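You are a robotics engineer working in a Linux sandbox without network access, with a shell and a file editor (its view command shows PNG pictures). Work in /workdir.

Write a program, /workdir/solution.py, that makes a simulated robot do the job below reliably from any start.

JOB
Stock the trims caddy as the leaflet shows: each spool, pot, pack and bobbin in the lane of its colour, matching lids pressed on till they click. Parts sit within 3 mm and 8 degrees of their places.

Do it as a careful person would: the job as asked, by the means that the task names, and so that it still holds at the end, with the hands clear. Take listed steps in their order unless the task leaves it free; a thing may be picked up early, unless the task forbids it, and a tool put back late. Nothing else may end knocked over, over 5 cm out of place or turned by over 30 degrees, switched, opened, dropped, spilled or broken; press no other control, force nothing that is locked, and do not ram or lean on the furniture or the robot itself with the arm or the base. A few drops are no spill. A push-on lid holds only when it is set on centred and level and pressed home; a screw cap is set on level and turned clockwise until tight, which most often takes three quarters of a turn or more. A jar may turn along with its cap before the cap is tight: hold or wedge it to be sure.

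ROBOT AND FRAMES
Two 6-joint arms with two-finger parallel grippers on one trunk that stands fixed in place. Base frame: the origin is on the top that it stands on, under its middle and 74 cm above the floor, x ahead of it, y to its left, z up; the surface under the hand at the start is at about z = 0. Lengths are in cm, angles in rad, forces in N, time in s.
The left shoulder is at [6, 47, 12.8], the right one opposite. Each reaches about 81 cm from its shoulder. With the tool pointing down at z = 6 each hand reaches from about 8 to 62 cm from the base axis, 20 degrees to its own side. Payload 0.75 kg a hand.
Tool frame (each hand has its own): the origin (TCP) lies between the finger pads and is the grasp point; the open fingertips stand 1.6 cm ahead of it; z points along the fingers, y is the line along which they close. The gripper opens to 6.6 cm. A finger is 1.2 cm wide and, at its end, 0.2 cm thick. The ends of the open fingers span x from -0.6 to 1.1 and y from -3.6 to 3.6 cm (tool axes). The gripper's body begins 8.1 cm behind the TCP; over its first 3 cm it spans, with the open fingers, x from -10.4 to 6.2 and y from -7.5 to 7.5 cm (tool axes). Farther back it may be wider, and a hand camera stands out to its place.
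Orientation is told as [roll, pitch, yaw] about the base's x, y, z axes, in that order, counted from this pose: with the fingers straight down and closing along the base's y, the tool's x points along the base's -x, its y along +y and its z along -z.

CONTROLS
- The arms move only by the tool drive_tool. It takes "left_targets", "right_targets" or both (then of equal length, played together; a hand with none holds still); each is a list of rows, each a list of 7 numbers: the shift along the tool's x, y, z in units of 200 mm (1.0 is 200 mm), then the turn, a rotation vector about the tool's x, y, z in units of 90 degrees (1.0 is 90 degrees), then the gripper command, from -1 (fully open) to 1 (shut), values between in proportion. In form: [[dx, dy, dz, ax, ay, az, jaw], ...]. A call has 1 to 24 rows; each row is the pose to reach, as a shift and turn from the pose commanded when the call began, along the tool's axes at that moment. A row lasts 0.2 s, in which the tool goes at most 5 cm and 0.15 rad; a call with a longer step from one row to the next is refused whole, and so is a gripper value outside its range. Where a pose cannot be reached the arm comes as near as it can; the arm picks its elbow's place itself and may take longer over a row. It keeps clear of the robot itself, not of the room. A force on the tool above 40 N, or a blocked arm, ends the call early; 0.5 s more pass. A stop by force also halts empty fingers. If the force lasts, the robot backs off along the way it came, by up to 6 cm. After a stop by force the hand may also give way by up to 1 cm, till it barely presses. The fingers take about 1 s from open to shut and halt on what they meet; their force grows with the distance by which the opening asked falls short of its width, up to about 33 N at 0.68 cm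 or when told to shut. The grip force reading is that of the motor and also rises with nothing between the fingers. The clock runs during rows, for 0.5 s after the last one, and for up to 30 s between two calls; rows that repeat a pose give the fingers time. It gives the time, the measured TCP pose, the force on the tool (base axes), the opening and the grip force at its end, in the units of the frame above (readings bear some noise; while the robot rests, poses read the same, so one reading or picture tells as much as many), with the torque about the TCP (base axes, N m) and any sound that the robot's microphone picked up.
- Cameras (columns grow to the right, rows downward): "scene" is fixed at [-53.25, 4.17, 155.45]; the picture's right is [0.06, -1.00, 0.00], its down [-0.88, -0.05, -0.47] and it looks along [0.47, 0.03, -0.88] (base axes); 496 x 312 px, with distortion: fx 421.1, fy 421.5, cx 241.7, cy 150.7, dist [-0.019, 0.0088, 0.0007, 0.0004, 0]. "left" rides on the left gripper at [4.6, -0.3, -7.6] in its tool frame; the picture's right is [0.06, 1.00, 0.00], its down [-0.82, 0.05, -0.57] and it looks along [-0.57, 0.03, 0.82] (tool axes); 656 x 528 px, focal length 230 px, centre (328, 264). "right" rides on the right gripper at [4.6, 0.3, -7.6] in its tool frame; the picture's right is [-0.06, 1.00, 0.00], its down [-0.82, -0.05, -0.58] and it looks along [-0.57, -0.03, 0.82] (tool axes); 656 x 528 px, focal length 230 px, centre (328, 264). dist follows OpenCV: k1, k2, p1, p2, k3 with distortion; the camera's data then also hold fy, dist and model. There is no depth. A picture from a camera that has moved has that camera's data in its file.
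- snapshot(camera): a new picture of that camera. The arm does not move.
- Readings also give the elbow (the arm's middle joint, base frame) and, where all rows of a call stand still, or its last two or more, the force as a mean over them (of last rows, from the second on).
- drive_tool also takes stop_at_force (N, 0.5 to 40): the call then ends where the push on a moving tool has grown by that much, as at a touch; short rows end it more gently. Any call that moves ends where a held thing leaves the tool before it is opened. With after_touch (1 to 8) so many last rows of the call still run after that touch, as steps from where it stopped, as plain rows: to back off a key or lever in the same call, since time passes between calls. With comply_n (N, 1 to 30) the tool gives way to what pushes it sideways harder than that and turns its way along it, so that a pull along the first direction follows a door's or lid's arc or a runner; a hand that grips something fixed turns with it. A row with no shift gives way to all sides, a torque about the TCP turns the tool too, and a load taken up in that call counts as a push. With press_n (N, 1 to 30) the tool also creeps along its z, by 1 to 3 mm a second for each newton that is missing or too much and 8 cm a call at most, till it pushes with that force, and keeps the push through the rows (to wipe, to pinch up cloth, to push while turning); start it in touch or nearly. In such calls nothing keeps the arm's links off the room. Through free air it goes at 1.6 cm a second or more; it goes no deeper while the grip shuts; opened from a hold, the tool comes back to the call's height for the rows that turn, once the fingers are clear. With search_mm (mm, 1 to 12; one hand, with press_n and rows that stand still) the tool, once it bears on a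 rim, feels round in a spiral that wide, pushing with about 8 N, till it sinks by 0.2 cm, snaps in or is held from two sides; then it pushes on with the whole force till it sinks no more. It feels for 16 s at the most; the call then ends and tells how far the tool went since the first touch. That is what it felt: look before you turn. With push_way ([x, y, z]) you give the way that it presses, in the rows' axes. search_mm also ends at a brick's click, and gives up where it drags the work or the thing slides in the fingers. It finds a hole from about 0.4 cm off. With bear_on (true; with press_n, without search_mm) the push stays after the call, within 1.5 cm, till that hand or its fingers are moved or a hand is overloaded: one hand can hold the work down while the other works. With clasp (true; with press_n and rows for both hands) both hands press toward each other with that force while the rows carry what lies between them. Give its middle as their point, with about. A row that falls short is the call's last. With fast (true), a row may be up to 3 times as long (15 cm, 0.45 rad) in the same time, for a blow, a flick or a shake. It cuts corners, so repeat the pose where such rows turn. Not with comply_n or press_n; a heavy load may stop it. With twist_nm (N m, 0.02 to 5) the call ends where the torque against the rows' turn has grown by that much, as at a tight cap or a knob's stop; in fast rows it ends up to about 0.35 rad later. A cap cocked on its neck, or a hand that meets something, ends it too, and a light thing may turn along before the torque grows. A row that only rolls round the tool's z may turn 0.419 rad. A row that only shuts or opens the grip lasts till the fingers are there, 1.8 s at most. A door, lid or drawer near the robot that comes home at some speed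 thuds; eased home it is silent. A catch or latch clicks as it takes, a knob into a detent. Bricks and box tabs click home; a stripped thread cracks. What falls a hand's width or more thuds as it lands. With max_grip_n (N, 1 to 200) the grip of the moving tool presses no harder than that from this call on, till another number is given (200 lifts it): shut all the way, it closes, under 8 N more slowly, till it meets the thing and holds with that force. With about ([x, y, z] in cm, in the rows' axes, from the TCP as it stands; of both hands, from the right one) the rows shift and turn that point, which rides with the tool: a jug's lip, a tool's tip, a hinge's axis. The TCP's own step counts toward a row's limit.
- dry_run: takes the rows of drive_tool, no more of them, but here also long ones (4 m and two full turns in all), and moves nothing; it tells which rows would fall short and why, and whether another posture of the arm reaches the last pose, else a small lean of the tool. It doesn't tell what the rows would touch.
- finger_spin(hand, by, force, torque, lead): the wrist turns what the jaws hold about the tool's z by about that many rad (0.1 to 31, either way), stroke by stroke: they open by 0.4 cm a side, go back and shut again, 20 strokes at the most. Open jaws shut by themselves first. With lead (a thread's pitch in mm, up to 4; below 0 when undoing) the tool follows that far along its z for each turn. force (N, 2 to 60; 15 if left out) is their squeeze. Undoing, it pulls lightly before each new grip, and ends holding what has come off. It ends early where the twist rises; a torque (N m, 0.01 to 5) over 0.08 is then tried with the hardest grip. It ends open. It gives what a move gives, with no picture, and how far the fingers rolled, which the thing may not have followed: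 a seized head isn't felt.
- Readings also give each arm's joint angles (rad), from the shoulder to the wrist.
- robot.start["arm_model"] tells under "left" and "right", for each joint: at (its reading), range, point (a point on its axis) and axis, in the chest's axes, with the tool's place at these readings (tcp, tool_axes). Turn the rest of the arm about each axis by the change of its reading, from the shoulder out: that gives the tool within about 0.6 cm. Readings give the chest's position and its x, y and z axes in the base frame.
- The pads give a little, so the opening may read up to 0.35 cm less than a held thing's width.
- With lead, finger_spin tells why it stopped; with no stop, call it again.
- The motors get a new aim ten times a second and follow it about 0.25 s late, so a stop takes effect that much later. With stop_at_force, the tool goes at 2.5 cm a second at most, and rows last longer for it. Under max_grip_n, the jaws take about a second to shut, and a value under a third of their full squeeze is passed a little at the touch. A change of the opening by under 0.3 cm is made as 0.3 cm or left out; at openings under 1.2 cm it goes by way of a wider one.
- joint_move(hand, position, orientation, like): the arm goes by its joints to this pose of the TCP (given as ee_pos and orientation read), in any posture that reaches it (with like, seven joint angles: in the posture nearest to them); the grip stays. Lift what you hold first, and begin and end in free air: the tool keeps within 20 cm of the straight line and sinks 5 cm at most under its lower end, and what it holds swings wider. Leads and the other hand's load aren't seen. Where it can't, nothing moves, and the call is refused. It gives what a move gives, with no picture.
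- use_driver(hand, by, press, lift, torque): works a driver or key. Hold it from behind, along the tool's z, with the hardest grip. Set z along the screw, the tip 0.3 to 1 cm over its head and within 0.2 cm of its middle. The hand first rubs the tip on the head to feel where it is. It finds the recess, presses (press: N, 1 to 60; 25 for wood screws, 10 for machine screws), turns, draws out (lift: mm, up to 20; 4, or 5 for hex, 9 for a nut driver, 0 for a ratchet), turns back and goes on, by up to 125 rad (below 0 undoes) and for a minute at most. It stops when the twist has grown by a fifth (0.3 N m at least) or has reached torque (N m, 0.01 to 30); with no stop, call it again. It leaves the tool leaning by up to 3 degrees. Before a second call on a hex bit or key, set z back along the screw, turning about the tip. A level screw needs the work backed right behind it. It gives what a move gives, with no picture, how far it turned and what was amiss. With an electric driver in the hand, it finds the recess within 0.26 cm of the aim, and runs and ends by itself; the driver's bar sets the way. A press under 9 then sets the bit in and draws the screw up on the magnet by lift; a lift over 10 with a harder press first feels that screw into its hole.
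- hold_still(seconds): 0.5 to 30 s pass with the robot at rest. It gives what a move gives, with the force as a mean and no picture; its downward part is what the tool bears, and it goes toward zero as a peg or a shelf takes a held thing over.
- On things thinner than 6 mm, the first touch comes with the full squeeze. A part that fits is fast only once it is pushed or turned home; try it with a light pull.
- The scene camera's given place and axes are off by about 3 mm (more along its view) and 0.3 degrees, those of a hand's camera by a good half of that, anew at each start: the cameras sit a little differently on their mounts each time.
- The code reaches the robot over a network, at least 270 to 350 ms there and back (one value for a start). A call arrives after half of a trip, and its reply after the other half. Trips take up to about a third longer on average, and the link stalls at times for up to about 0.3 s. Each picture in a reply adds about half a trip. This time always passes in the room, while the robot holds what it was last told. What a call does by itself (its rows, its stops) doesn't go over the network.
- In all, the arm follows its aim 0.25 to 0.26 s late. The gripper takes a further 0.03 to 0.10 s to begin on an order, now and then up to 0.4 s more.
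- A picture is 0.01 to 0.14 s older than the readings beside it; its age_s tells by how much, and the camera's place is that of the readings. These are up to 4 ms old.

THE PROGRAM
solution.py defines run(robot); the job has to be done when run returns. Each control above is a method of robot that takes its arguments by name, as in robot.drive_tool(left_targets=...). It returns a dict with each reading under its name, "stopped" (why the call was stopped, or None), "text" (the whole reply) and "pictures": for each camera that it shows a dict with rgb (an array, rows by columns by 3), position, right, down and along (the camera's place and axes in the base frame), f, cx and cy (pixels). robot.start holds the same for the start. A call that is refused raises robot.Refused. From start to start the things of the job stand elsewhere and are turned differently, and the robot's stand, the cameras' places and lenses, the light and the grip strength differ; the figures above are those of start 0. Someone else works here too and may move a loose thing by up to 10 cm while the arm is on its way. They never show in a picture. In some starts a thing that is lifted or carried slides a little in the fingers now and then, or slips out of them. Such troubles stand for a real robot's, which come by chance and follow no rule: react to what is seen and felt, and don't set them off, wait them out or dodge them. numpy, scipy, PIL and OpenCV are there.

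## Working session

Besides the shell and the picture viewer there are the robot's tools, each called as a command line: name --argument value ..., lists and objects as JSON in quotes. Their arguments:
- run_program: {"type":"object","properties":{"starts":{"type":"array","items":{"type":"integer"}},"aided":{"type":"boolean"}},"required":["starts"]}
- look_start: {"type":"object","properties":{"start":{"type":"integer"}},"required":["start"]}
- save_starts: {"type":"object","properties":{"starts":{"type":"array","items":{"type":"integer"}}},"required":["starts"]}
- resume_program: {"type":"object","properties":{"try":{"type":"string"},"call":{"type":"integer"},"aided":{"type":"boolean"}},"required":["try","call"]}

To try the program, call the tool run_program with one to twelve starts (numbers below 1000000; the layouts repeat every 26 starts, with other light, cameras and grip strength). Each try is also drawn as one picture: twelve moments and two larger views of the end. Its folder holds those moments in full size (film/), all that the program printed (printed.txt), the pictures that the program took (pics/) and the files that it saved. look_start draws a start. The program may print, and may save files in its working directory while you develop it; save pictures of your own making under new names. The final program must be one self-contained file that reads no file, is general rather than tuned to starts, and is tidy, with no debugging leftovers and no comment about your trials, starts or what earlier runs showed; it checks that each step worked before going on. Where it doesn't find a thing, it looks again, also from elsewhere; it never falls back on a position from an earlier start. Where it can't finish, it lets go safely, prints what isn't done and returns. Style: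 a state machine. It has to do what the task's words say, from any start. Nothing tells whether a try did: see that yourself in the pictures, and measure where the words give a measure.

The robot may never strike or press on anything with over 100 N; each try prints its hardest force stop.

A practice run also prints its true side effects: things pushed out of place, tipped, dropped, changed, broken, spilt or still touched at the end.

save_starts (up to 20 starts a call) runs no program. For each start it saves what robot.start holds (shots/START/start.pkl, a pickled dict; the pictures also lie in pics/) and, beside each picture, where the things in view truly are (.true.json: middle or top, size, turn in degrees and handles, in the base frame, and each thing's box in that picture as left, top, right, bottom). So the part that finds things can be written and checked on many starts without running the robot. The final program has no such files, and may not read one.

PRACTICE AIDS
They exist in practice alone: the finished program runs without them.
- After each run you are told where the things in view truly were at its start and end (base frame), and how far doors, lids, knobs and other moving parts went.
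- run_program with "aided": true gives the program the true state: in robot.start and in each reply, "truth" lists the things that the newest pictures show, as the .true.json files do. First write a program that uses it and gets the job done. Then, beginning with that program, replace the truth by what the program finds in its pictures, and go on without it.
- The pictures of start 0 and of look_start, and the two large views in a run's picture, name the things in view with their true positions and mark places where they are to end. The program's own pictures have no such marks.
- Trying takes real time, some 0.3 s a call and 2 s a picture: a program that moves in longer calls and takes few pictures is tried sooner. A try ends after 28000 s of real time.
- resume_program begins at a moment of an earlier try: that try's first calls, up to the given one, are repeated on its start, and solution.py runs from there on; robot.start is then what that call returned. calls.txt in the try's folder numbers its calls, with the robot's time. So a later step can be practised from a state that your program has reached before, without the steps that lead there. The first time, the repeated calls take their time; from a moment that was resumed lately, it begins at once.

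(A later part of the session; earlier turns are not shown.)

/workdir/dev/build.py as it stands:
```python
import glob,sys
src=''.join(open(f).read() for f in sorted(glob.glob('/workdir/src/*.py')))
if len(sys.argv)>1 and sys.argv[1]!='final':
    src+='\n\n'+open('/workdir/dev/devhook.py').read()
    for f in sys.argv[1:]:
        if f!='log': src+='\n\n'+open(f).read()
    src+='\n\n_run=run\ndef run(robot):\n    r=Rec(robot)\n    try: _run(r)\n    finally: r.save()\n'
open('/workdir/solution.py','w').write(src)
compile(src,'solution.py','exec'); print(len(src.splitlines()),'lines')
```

```bash
cd /workdir; cat src/e_arm.py; cat src/h_planning.py
```

```text
# ---------------------------------------------------------------- driving an arm

OPEN, FULL_GRIP = 6.6, 200
# Half the play that friction leaves between each joint and its command.
PLAY = np.array([2.3, 13.0, 6.5, 3.0, 3.5, 4.0]) / 1000
# How hard each joint pulls toward its command, in N cm per rad.
STIFFNESS = np.array([43, 265, 227, 20, 55, 10]) * 100.0
# The hand behind the fingers, as opposite corners of boxes in the tool frame: rail, bracket, camera and motor.
HAND_BOXES = np.array([[[-2.3, -7.5, -10.5], [2.3, 7.5, -8.1]], [[-10.8, -2.1, -13.0], [-3.5, 2.1, -9.6]],
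                       [[3.2, -2.5, -11.2], [6.2, 2.5, -7.9]], [[-3.3, -3.3, -17.0], [3.3, 3.3, -12.0]]])


class Setback(Exception):
    """A step did not work out."""


class Arm:
    def __init__(self, robot, side):
        self.robot, self.side, self.shoulder = robot, side, SHOULDERS[side]
        self.calibration = Calibration(side)
        self.opening, self.adrift, self.clicked = OPEN, True, False
        self.note(robot.start)
        self.command, self.sag = self.q, np.zeros(6)
        picture = robot.start["pictures"][side]
        axes = Rotation.from_matrix(np.array([picture[k] for k in ("right", "down", "along")]).T).as_matrix()
        self.mount = invert(self.pose) @ frame(axes, picture["position"])
        self.table_colour = table_colour([picture["rgb"]])

    def note(self, reply):
        turned = Rotation.from_euler("xyz", reply[self.side + "_orientation"]).as_matrix()
        self.q = arm_joints(self.shoulder, frame(turned @ DOWNWARD, reply[self.side + "_ee_pos"]))
        self.gap = reply[self.side + "_finger_gap"]
        self.force = np.array(reply[self.side + "_wrist_force"])
        self.listen(reply)

    def listen(self, reply):
        self.clicked |= any(sound in str(reply.get("heard")) for sound in ("snap", "click"))

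    @property
    def pose(self):
        return self.calibration.pose(self.q)

    @property
    def holding(self):
        return self.opening == 0 and self.gap > 0.5

    def joint_points(self, q):
        """The bend in the upper arm, the elbow and the wrist."""
        elbow, wrist, _ = arm_chain(self.shoulder, q)
        bend = elbow - (turn(2, q[..., 0]) @ turn(1, q[..., 1]))[..., 0] * UPPER_ARM[0]
        return bend, elbow, wrist

    def links(self):
        bend, _, wrist = self.joint_points(self.q)
        fingers = [[-2.4, -6, -8], [3.1, 6, FINGER_TIP]]
        boxes = [Body(Block(*(high - low) / 2), self.pose @ shift(*(high + low) / 2))
                 for low, high in np.vstack([HAND_BOXES, [fingers]])]
        return [link(self.shoulder, bend, 4.0), link(bend, wrist, 4.5)] + boxes

    def picture(self):
        reply = self.robot.snapshot(camera=self.side)
        self.listen(reply)
        return reply["pictures"][self.side]

    def play(self, path, touching=False, **options):
        """Run through joint angles, a row each. A stop is a setback, unless the tool is meant to touch."""
        before = self.q
        way = path[-1] - (path[-3] if len(path) > 2 else self.command)
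        for k in range(0, len(path), 24):
            chunk = np.asarray(path[k:k + 24])
            steps = step_between(arm_chain(self.shoulder, self.command)[2], arm_chain(self.shoulder, chunk)[2])
            jaws = np.full(len(steps), 1 - 2 * self.opening / OPEN)
            rows = np.c_[steps[:, :3] / 20, steps[:, 3:] / (np.pi / 2), jaws]
            reply = self.robot.drive_tool(**{self.side + "_targets": rows.tolist()}, **options)
            self.note(reply)
            if reply["stopped"] or "press_n" in options:
                self.adrift = True
                if "left the tool" in str(reply["stopped"]):
                    self.gap = 0.0
                if touching:
                    return
                raise Setback(reply["stopped"].split(";")[0])
            self.command = chunk[-1]
        trail, moved = self.q - self.command, self.q - before
        trust = np.where(moved * way > 0, np.clip(abs(moved) / 0.004, 0, 0.6) + np.clip(abs(moved) / 0.2, 0, 0.4), 0)
        self.sag = self.sag + trust * (trail + np.sign(moved) * PLAY - self.sag)
        self.sag = np.clip(self.sag, trail - PLAY - 0.002, trail + PLAY + 0.002)

    def anchor(self):
        """Make the commanded pose known again after a call has left it in doubt, by sending the arm to where it is."""
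        if self.adrift:
            self.command, self.adrift = self.q - self.sag, False
            T = arm_chain(self.shoulder, self.command)[2]
            angles = Rotation.from_matrix(T[:3, :3] @ DOWNWARD).as_euler("xyz")
            self.note(self.robot.joint_move(hand=self.side, position=T[:3, 3].tolist(), orientation=angles.tolist()))

    def follow(self, corners, speed=3.0, **options):
        """Glide through a list of joint angles at up to speed cm a row, easing in and out."""
        corners = np.vstack([self.command, corners])
        dense = np.vstack([corners[:1]] + [np.linspace(a, b, 21)[1:] for a, b in zip(corners, corners[1:])])
        poses = arm_chain(self.shoulder, dense)[2]
        steps = step_between(poses[:-1], poses[1:])
        efforts = np.max([np.linalg.norm(steps[:, :3], axis=1) / speed,
                          np.linalg.norm(steps[:, 3:], axis=1) / min(0.125, 0.06 * speed),
                          abs(np.diff(dense, axis=0)).max(1) / 0.14], 0)
        progress = np.r_[0, np.cumsum(efforts + 1e-9)]
        count = int(np.ceil(progress[-1])) + (2 if progress[-1] > 1 else 0)
        paces = np.minimum(1, 0.4 * np.minimum(np.arange(count) + 1, count - np.arange(count)))
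        while paces.sum() < progress[-1]:
            paces = np.insert(paces, len(paces) // 2, 1)
        marks = np.cumsum(paces) * progress[-1] / paces.sum()
        self.play(np.array([np.interp(marks, progress, joint) for joint in dense.T]).T, **options)

    def line(self, start, end):
        """Joint angles along the straight way between two tool poses; NaN where it is out of reach."""
        step = step_between(start, end)
        count = int(max(np.linalg.norm(step[:3]) / 1.5, np.linalg.norm(step[3:]) / 0.1)) + 1
        return self.calibration.joints(start @ nudge(np.linspace(0, 1, count + 1)[1:, None] * step))

    def lead(self, goal, start):
        """The command that brings the joints from start to goal in spite of their friction."""
        way = goal - start
        return goal - np.where(abs(way) > 0.0007, self.sag - np.sign(way) * PLAY, self.q - self.command)

    def slide(self, target, speed=1.5, **options):
        """Move the tool along a straight line."""
        self.anchor()
        path = self.line(self.pose, target)
        if not np.isfinite(path).all():
            raise Setback("a pose is out of reach")
        self.follow([self.lead(q, before) for q, before in zip(path, np.vstack([self.q, path]))], speed, **options)

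    def withdraw(self, target, speed=1.5):
        """Move the tool as far toward a target as the arm reaches."""
        path = self.line(self.pose, target)
        reached = np.isfinite(path).all(1).cumprod().sum()
        if reached == len(path) or reached > 1:
            self.slide(target if reached == len(path) else self.calibration.pose(path[reached - 2]), speed)

    def settle(self, target):
        """Close the gap that friction leaves between the tool and its target."""
        for _ in range(2):
            if distance(self.pose, target) > 0.18 and self.force[2] < 9:
                self.slide(target, 0.3)

    def grip(self, opening, force=FULL_GRIP):
        self.anchor()
        self.opening = opening
        self.play([self.command], max_grip_n=force)

    def feel(self):
        """Feel round for the way down with what the hand holds."""
        self.play([self.command] * 5, True, press_n=4, search_mm=3, push_way=(-self.pose[2, :3]).tolist())
        self.anchor()

    def push(self, forces):
        """Push straight down with one force after another until something clicks, gives or holds out; then ease off."""
        self.anchor()
        rest, sag, height = self.command, self.sag, self.pose[2, 3]
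        levers = (self.calibration.pose(self.q + 1e-5 * np.eye(6))[:, 2, 3] - height) / 1e-5
        for force in forces:
            if not (self.clicked or self.adrift or self.pose[2, 3] < height - 0.8 or self.force[2] > 32):
                self.play(np.linspace(self.command, rest - force * levers / STIFFNESS, 4)[1:], True)
        if not self.adrift:
            self.play(np.linspace(self.command, rest, 5)[1:], True)
        self.sag = sag
        self.anchor()


# ---------------------------------------------------------------- planning grasps and paths

JOINT_LIMITS = np.array([[-2.9, -0.75, 0.25, -2.9, 0.2, -2.9], [2.9, 1.15, 2.8, 2.9, 2.12, 2.9]])
# A finger's sections: z, least and greatest x, least and greatest distance outside the pad.
FINGER_SECTIONS = np.array([[-8.1, -2.3, 2.8, 0.2, 2.7], [-5.5, -2.4, 3.1, 0.4, 2.7], [-4.0, -2.15, 2.4, 0.5, 2.5],
                            [-3.0, -1.8, 1.9, 0.4, 2.2], [-1.0, -1.11, 1.33, 0.25, 1.41], [1.67, -0.18, 0.77, 0, 0.3]])
GRIP_HEIGHTS = {"bobbin": (0.1,), "pot": (0.4,), "lid": (0.1,), "pack": (1.0, 0.0, -1.0), "spool": (1.7, 0.5)}
STANDOFF, TRANSFER = 7.5, 6.0


def hand_model():
    """Points all over the shut hand, the way each goes as it opens, and how far each should keep from things."""
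    finger = []
    for z in (1.67, 1.1, 0.5, -0.2, -1, -2, -3, -4, -5.5, -7):
        near, far, inner, outer = (np.interp(z, FINGER_SECTIONS[:, 0], column) for column in FINGER_SECTIONS[:, 1:].T)
        finger.append(grid(np.linspace(near, far, 3), [inner, outer], [z]))
    finger = np.vstack(finger)
    body = np.vstack([grid(span(low[0], high[0], 2.3), span(low[1], high[1], 2.3), [low[2], high[2]])
                      for low, high in HAND_BOXES])
    points = np.vstack([finger, finger * (1, -1, 1), body])
    ways = np.repeat([0.5, -0.5, 0], [len(finger), len(finger), len(body)])[:, None] * (0, 1, 0)
    return points, ways, 0.12 + 0.08 * (FINGER_TIP - points[:, 2])


HAND_POINTS, HAND_WAYS, HAND_MARGINS = hand_model()


def room(points, margins, bodies, cap):
    """For the table and each body near, the least spare distance of each set of points, up to cap."""
    spare = [np.minimum((points[..., 2] - margins).min(1), cap)]
    reach = cap + margins.max()
    lows, highs = points.min(0) - reach, points.max(0) + reach
    for body in bodies:
        skin = body.skin()
        near = ((lows < skin.max(0)) & (highs > skin.min(0))).all(1)
        if near.any():
            spare.append(np.minimum((body.distance(points[:, near]) - margins[near]).min(1), cap))
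    return spare


def limb_room(arm, q, bodies, cap):
    bend, elbow, wrist = arm.joint_points(q)
    points = np.stack([bend] + [elbow + share * (wrist - elbow) for share in np.linspace(0, 1, 6)], 1)
    return room(points, np.r_[6.5, [4.5] * 6], bodies, cap)


def clearances(arm, q, openings, bodies, cap, load=None):
    """The room that the hand, the arm and the points of a load have at each set of joint angles."""
    tools = arm.calibration.pose(q)
    hand = carry(tools, HAND_POINTS + np.reshape(openings, (-1, 1, 1)) * HAND_WAYS)
    spare = room(hand, HAND_MARGINS, bodies, cap) + limb_room(arm, q, bodies, cap)
    if load is not None:
        spare += room(carry(tools, load), np.zeros(len(load)), bodies, cap)
    return np.array(spare)


def strain(q):
    """How ill a posture suits fine work; infinite where the joints cannot go."""
    _, lift, elbow, roll, bend, twist = np.moveaxis(q, -1, 0)
    excesses = [(0.8 - elbow) / 0.2, (-0.2 - lift) / 0.25, (0.7 - bend) / 0.3, (bend - 1.85) / 0.2, abs(roll) / 1.5,
                abs(twist) / 2.2]
    inside = ((q > JOINT_LIMITS[0]) & (q < JOINT_LIMITS[1])).all(-1)
    return np.where(inside, sum(np.maximum(excess, 0) ** 2 for excess in excesses), np.inf)


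@dataclass
class Grips:
    """Ways to hold a part: the tool's pose in the part's frame, the width held and how little each is liked."""

    poses: np.ndarray
    widths: np.ndarray
    costs: np.ndarray

    @classmethod
    def of(cls, kind):
        rows = []
        leans = np.radians([10, 20, 30, 38, 45, 52, 60, 70, 80, 90, 120, 135, 150, 170])
        for axis, height, lean, depth in product((1, 0) if kind == "pack" else (1,), GRIP_HEIGHTS[kind],
                                                 np.r_[0, leans, -leans], (1.3, 0.75)):
            steep = abs(lean) > 0.6
            if steep or depth > 1:
                R = aim((1 - axis) * np.pi / 2, lean)
                cost = 0.5 * (axis == 0) + 0.7 * (GRIP_HEIGHTS[kind][0] - height) + 1.5 * (steep and depth > 1)
                rows.append((frame(R, height * UP - R @ (FINGER_MIDDLE, 0, depth)), 2 * SHAPES[kind].half[axis], cost))
        return cls(*map(np.array, zip(*rows)))

    @classmethod
    def pressing(cls):
        """Ways to stand the shut fingertips on the middle of a lid."""
        turns = aim(0, np.radians([0, 10, -10, 20, -20, 30, -30]))
        top = (SHAPES["lid"].half[2] + 0.2) * UP
        return cls(frame(turns, top - turns @ (FINGER_MIDDLE, 0, FINGER_TIP)), *np.zeros((2, len(turns))))

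    def single(self, index):
        return Grips(self.poses[[index]], self.widths[[index]], self.costs[[index]])

    def openings(self):
        return np.minimum(self.widths + 1.4 * (self.widths > 0), OPEN)


def symmetries(kind):
    """The turns that leave a part looking the same."""
    turns = turn(2, np.arange(2) * np.pi if kind == "pack" else np.arange(24) * np.pi / 12)
    return frame(np.vstack([turns, OVER @ turns]) if kind in ("bobbin", "spool") else turns)


def reach_for(scene, arm, part, pose, grips, seating=False, shunned=()):
    """For each grip, the cost of the best tool pose at which it holds the part so posed, and the part's turn for it."""
    turned = pose @ symmetries(part.kind)
    tools = turned[None] @ grips.poses[:, None]
    leans = np.pi - slant(tools)
    costs = np.where(leans < 1.3, (leans / 0.8) ** 2, np.inf)
    if seating:
        costs += (leans / 0.5) ** 2 + (np.maximum(leans - 0.5, 0) / 0.12) ** 2
    for failed in shunned:
        costs += 3 * np.exp(-(step_between(failed, tools) ** 2 / np.repeat([9, 0.2], 3)).sum(-1))
    live = np.nonzero(np.isfinite(costs))
    T = tools[live]
    joints = arm.calibration.joints(np.array([T, T @ shift(z=-STANDOFF), shift(z=STANDOFF) @ T]))
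    unbroken = np.ptp(joints, axis=0).max(-1) < 1.0
    costs[live] += np.where(unbroken, strain(joints[0]) + 0.35 * (strain(joints[1]) + strain(joints[2])), np.inf)
    joints, live = joints[:, np.isfinite(costs[live])], np.nonzero(np.isfinite(costs))
    if joints.size:
        bodies = scene.obstacles(part)
        spare = np.vstack([clearances(arm, q, grips.openings()[live[0]], bodies, 0.7) for q in joints[:2]]
                          + [np.array(limb_room(arm, q, bodies, 1.7)) - 1 for q in joints[1:]])
        crowding = 2 * ramp(spare, 0.7, 0) ** 2 + 30 * np.maximum(-spare, 0)
        costs[live] += np.where(spare.min(0) > -0.35, crowding.sum(0), np.inf)
    return costs.min(1), turned[costs.argmin(1)]


def free_spots(scene, part, near, count):
    """Clear, level places to set a part down, close to the given points and spread apart."""
    spots = grid(span(12, 48, 2), span(-48, 48, 2), [0.0])
    floors = scene.floor(spots[:, None] + circle(0, 0, 0, 4.2, 12)[:, :3])
    spots[:, 2] = floors[:, 0]
    bodies = scene.obstacles(part)
    spare = np.min([body.distance(spots + 1.0 * UP) for body in bodies if body.shape is not BOARD], 0)
    costs = sum(np.linalg.norm(spots - point, axis=1) for point in near) - 2 * np.minimum(spare, 10)
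    costs[(np.ptp(floors, axis=1) > 0) | (spare < 5.5)] = np.inf
    chosen = []
    while len(chosen) < count and np.isfinite(costs).any():
        chosen.append(spots[costs.argmin()])
        costs[np.linalg.norm(spots - chosen[-1], axis=1) < 9] = np.inf
    return chosen


def resting_poses(scene, part, spots, way):
    """Poses at which a part stands upright (way 0), lies on its side (1) or stands on its head (2) at the spots."""
    upright, lying = attitudes(part.kind, 4)[:2]
    if part.kind == "pack":
        lying = np.vstack([lying, turn(2, np.pi) @ lying])
    return [scene.rest(part.shape, frame(R, spot)) for spot in spots for R in (upright, lying, upright @ OVER)[way]]


@dataclass
class Move:
    """Which arm takes a part, with which grip from which side, and where it sets it down (None for its seat)."""

    arm: Arm
    grip: Grips
    side: np.ndarray
    rest: np.ndarray
    cost: float

    def tool(self, pose):
        return pose @ self.side @ self.grip.poses[0]


def plan_move(scene, part):
    """The first move on the cheapest way to a part's seat, by way of rests on the table where that helps."""
    grips, seat = Grips.of(part.kind), scene.caddy.pose @ part.seat

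    def options(pose, **details):
        return [reach_for(scene, arm, part, pose, grips, **details) for arm in scene.arms]

    poses = [part.pose, seat]
    stops = [options(part.pose, shunned=part.failed_grasps), options(seat, seating=True)]
    spots = free_spots(scene, part, [part.pose[:3, 3], seat[:3, 3]], 9)
    levels = [[]] + [resting_poses(scene, part, spots[:count], way) for way, count in enumerate((9, 4, 4))]
    for moves, rests in enumerate(levels, 1):
        poses += rests
        stops += [options(pose) for pose in rests]
        table = np.array([[costs for costs, _ in stop] for stop in stops])
        links = table[:, None] + table[None] + grips.costs + TRANSFER
        onward = np.where(np.arange(len(stops)) == 1, 0, np.inf)
        for _ in range(moves):
            totals = links[0] + onward[:, None, None]
            onward = np.minimum(onward, (links.min((2, 3)) + onward).min(1))
        totals[0] = np.inf
        if totals.min() < (moves + 1) * (TRANSFER + 2):
            break
    if not np.isfinite(totals.min()):
        return None
    stop, arm, grip = np.unravel_index(totals.argmin(), totals.shape)
    return Move(scene.arms[arm], grips.single(grip), invert(part.pose) @ stops[0][arm][1][grip],
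                None if stop == 1 else poses[stop], table[stop, arm, grip])


def plan_press(scene, lid):
    """The arm and the lean of its fingers that are best for pressing on a lid."""
    grips = Grips.pressing()
    options = [reach_for(scene, arm, lid, lid.pose, grips, seating=True) for arm in scene.arms]
    table = np.array([costs for costs, _ in options])
    if not np.isfinite(table.min()):
        raise Setback("it cannot be reached to press it")
    arm, grip = np.unravel_index(table.argmin(), table.shape)
    return Move(scene.arms[arm], grips.single(grip), invert(lid.pose) @ options[arm][1][grip], None, table.min())


def any_rest(scene, arm, part, grip):
    """The best pose at which a part can be set down from the grip that it is held in; upright if possible."""
    spots = free_spots(scene, part, [arm.pose[:3, 3]], 8)
    for way in range(3):
        options = [reach_for(scene, arm, part, pose, grip) for pose in resting_poses(scene, part, spots, way)]
        costs, turned = min(options, key=lambda option: option[0][0], default=([np.inf], None))
        if np.isfinite(costs[0]):
            return turned[0]
    raise Setback("there is nowhere to set it down")


def plan_path(scene, arm, goal, load=None):
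    """Legs of joint angles that take the tool up as far as is needed, across and down to the goal.

    Where that does not do, the arm is tucked in on the way, and swung clear of the stand while the wrist turns.
    """
    bodies, start, end = scene.obstacles() + scene.other(arm).links(), arm.pose, arm.calibration.joints(goal)
    if not np.isfinite(strain(end)):
        raise Setback("a pose is out of reach")

    def rise(pose, q, height):
        """Joint angles straight up from a pose, as far toward a height as the arm can go."""
        steps = arm.calibration.joints(frame(p=span(0, max(height - pose[2, 3], 0), 1.5)[1:, None] * UP) @ pose)
        path = np.vstack([q, steps])
        good = np.isfinite(strain(steps)) & (abs(np.diff(path, axis=0)).max(1) < 0.25)
        return path[:1 + np.cumprod(good).sum()]

    def between(*corners):
        return np.vstack([np.linspace(a, b, int(abs(b - a).max() / 0.025) + 2) for a, b in zip(corners, corners[1:])])

    best, lowest = (-np.inf, None), min(start[2, 3], goal[2, 3])
    ends = clearances(arm, np.array([arm.q, end]), arm.gap, bodies, 1.3, load).min(0)
    for swing, height in product((None, 1, 0.7), lowest + np.array([0, 2, 4, 7, 10, 14, 19])):
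        up, down = rise(start, arm.q, height), rise(goal, end, height)[::-1]
        tuck = [np.r_[swing * q[0], 0, 1.3, q[3:]] for q in (up[-1], down[0]) if swing]
        legs = up, between(up[-1], *tuck, down[0]), down
        spare = [clearances(arm, leg, arm.gap, bodies, 1.3, load).min() for leg in legs]
        slack = min(spare[0] - min(ends[0], 0.4) + 0.15, spare[1] - 1.2, spare[2] - min(ends[1], 0.4) + 0.15)
        best = max(best, (slack, [up[1:], np.array(tuck + [down[0]]), down[1:]]), key=lambda pair: pair[0])
        if slack >= 0:
            break
    if best[0] < np.clip(ends.min(), -0.4, 0.3) - 1.3:
        raise Setback("there is no clear path")
    return best[1]


def travel(scene, arm, goal, load=None):
    arm.anchor()
    for leg in plan_path(scene, arm, goal, load):
        if len(leg):
            arm.follow(leg - arm.sag)


def vantages(scene, arm, point, count, away):
    """Tool poses from which the camera looks at a point from well apart sides."""
    turns = aim(*grid(np.arange(12) * np.pi / 6, [0.1, 0.35, 0.6], np.arange(4) * np.pi / 2).T)
    tools = frame(turns, point - turns @ (4.0, 0, away - 7.6))
    q = arm.calibration.joints(tools)
    costs = strain(q) + 0.3 * abs(q - arm.q).max(1)
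    tools, q, costs = (values[costs < 7] for values in (tools, q, costs))
    if len(q):
        costs[clearances(arm, q, OPEN, scene.obstacles() + scene.other(arm).links(), 2).min(0) < 1.5] = np.inf
    sides, chosen = unit((tools @ arm.mount)[:, :3, 3] - point), []
    while len(chosen) < count and np.isfinite(costs).any():
        best = costs.argmin()
        chosen.append(tools[best])
        costs = costs + 8 * ramp(np.linalg.norm(sides - sides[best], axis=1), 0.7, 0)
    return chosen
```

```bash
cd /workdir; python dev/build.py; wc solution.py; grep -n -i -E "truth|aided|trial|start 0|debug|open\(|pickle|import " solution.py; sed -n 1,175p solution.py; ls runs/025_start82
```

```text
2213 lines
  2213  12865 106140 solution.py
5:import copy
6:from dataclasses import dataclass
7:from functools import cached_property
8:from itertools import product
10:import cv2
11:import numpy as np
12:from scipy.ndimage import (binary_closing, binary_fill_holes, distance_transform_edt, gaussian_filter1d, label,
14:from scipy.optimize import least_squares
15:from scipy.spatial.transform import Rotation
"""Stock the trims caddy in the leaflet's order: bobbins, pots, lids, packs, spools.

Lengths are in cm and angles in rad. A pose is a 4 x 4 matrix; most helpers also take stacks of them.
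"""
import copy
from dataclasses import dataclass
from functools import cached_property
from itertools import product

import cv2
import numpy as np
from scipy.ndimage import (binary_closing, binary_fill_holes, distance_transform_edt, gaussian_filter1d, label,
                           map_coordinates)
from scipy.optimize import least_squares
from scipy.spatial.transform import Rotation

cv2.setNumThreads(1)


# ---------------------------------------------------------------- geometry

UP = np.array([0.0, 0.0, 1.0])
DOWNWARD = np.diag([-1.0, 1.0, -1.0])


def unit(v):
    return v / (np.linalg.norm(v, axis=-1, keepdims=True) + 1e-12)


def turn(axis, angle):
    """Rotation matrices about the x (0), y (1) or z (2) axis."""
    i, j = (axis + 1) % 3, (axis + 2) % 3
    R = np.zeros(np.shape(angle) + (3, 3))
    R[..., axis, axis] = 1
    R[..., i, i] = R[..., j, j] = np.cos(angle)
    R[..., j, i] = np.sin(angle)
    R[..., i, j] = -np.sin(angle)
    return R


def rotation(vector):
    vector = np.array(vector, float)
    return Rotation.from_rotvec(vector.reshape(-1, 3)).as_matrix().reshape(vector.shape + (3,))


def frame(R=np.eye(3), p=(0, 0, 0)):
    T = np.zeros(np.broadcast_shapes(np.shape(R)[:-2], np.shape(p)[:-1]) + (4, 4))
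    T[..., :3, :3], T[..., :3, 3], T[..., 3, 3] = R, p, 1
    return T


def shift(x=0.0, y=0.0, z=0.0):
    return frame(p=(x, y, z))


def invert(T):
    Rt = np.swapaxes(T[..., :3, :3], -1, -2)
    return frame(Rt, -(Rt @ T[..., :3, 3:])[..., 0])


def carry(T, points):
    return points @ np.swapaxes(T[..., :3, :3], -1, -2) + T[..., None, :3, 3]


def nudge(step):
    """The pose made of a shift and a rotation vector."""
    step = np.asarray(step, float)
    return frame(rotation(step[..., 3:]), step[..., :3])


def step_between(A, B):
    """The shift and rotation vector that lead from A to B, in the axes of A."""
    D = invert(A) @ B
    spin = Rotation.from_matrix(D[..., :3, :3].reshape(-1, 3, 3)).as_rotvec()
    return np.concatenate([D[..., :3, 3], spin.reshape(D.shape[:-2] + (3,))], -1)


def covariance(pose, about, sigmas):
    """The covariance, in a pose's own axes, of independent shifts and turns along the axes of another frame."""
    D = invert(pose) @ about
    R = D[:3, :3]
    J = np.block([[R, np.cross(D[:3, 3], R.T).T], [np.zeros((3, 3)), R]])
    return J @ np.diag(np.square(sigmas)) @ J.T


def distance(A, B):
    return np.linalg.norm(A[..., :3, 3] - B[..., :3, 3], axis=-1)


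def heading(T):
    return np.arctan2(T[..., 1, 0], T[..., 0, 0])


def slant(T):
    """The angle between a pose's z axis and the vertical."""
    return np.arccos(np.clip(T[..., 2, 2], -1, 1))


def aim(yaw, lean=0.0, roll=0.0):
    """A tool orientation whose fingers lean from straight down toward the given heading."""
    return turn(2, yaw) @ turn(1, -np.asarray(lean)) @ DOWNWARD @ turn(2, roll)


def grid(*axes):
    return np.stack(np.meshgrid(*axes, indexing="ij"), -1).reshape(-1, len(axes))


def span(low, high, step):
    return np.linspace(low, high, int(np.ceil(abs(high - low) / step - 1e-9)) + 1)


def cells(low, high, step):
    bounds = span(low, high, step)
    return (bounds[1:] + bounds[:-1]) / 2


def ramp(values, low, high):
    return np.clip((values - low) / (high - low), 0, 1)


# ---------------------------------------------------------------- arm kinematics

SHOULDERS = {"left": np.array([6, 47, 12.8]), "right": np.array([6, -47, 12.8])}
UPPER_ARM = np.array([5.955, 0, 30.0])
FOREARM, HAND = 30.0, 19.97
WRIST_TO_TOOL = np.array([[0, 0, 1.0], [0, 1, 0], [-1, 0, 0]])


def arm_chain(shoulder, q):
    """Elbow, wrist and tool pose for the six joint angles."""
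    upper = turn(2, q[..., 0]) @ turn(1, q[..., 1])
    elbow = shoulder + upper @ UPPER_ARM
    fore = upper @ turn(1, q[..., 2] - np.pi / 2)
    wrist = elbow + FOREARM * fore[..., 0]
    hand = fore @ turn(0, q[..., 3]) @ turn(1, q[..., 4]) @ turn(0, q[..., 5])
    return elbow, wrist, frame(hand @ WRIST_TO_TOOL, wrist + HAND * hand[..., 0])


def arm_joints(shoulder, T):
    """Joint angles for a tool pose; NaN where it is out of reach."""
    wrist = T[..., :3, 3] - HAND * T[..., :3, 2] - shoulder
    radius, height = np.hypot(wrist[..., 0], wrist[..., 1]), wrist[..., 2]
    far, upper = np.hypot(radius, height), np.linalg.norm(UPPER_ARM)
    cosine = (upper ** 2 + far ** 2 - FOREARM ** 2) / (2 * upper * far)
    rise = np.arctan2(radius, height) - np.arccos(np.where(abs(cosine) <= 1, cosine, np.nan))
    waist = np.arctan2(wrist[..., 1], wrist[..., 0])
    lift = rise - np.arctan2(UPPER_ARM[0], UPPER_ARM[2])
    dip = np.arctan2(radius - upper * np.sin(rise), height - upper * np.cos(rise))
    fore = turn(2, waist) @ turn(1, dip - np.pi / 2)
    M = np.swapaxes(fore, -1, -2) @ T[..., :3, :3] @ WRIST_TO_TOOL.T
    return np.stack([waist, lift, dip - lift, np.arctan2(M[..., 1, 0], -M[..., 2, 0]),
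                     np.arccos(np.clip(M[..., 0, 0], -1, 1)), np.arctan2(M[..., 0, 1], M[..., 0, 2])], -1)


class Calibration:
    """How an arm's true tool pose differs from its readings: joint, base and tool offsets."""

    SPREAD = np.r_[0.012, 0.015, 0.02, 0.035, 0.04, 0.04, [0.5] * 3, [0.004] * 3, [0.25] * 3, [0.005] * 3]

    def __init__(self, side, offsets=np.zeros(18)):
        self.offsets = offsets
        self.base = shift(*SHOULDERS[side]) @ nudge(offsets[6:12])
        self.tip = nudge(offsets[12:])

    def pose(self, q):
        return self.base @ arm_chain(np.zeros(3), q + self.offsets[:6])[2] @ self.tip

    def joints(self, T):
        return arm_joints(np.zeros(3), invert(self.base) @ T @ invert(self.tip)) - self.offsets[:6]


# ---------------------------------------------------------------- pictures and edge fitting

GREY, BLACK, PINK, GREEN, WOOD, HIDDEN = range(6)
TABLE_LEVEL = 140.0
calls.txt
film
film.png
log.pkl
pics
printed.txt
solution.py
trace.txt
```

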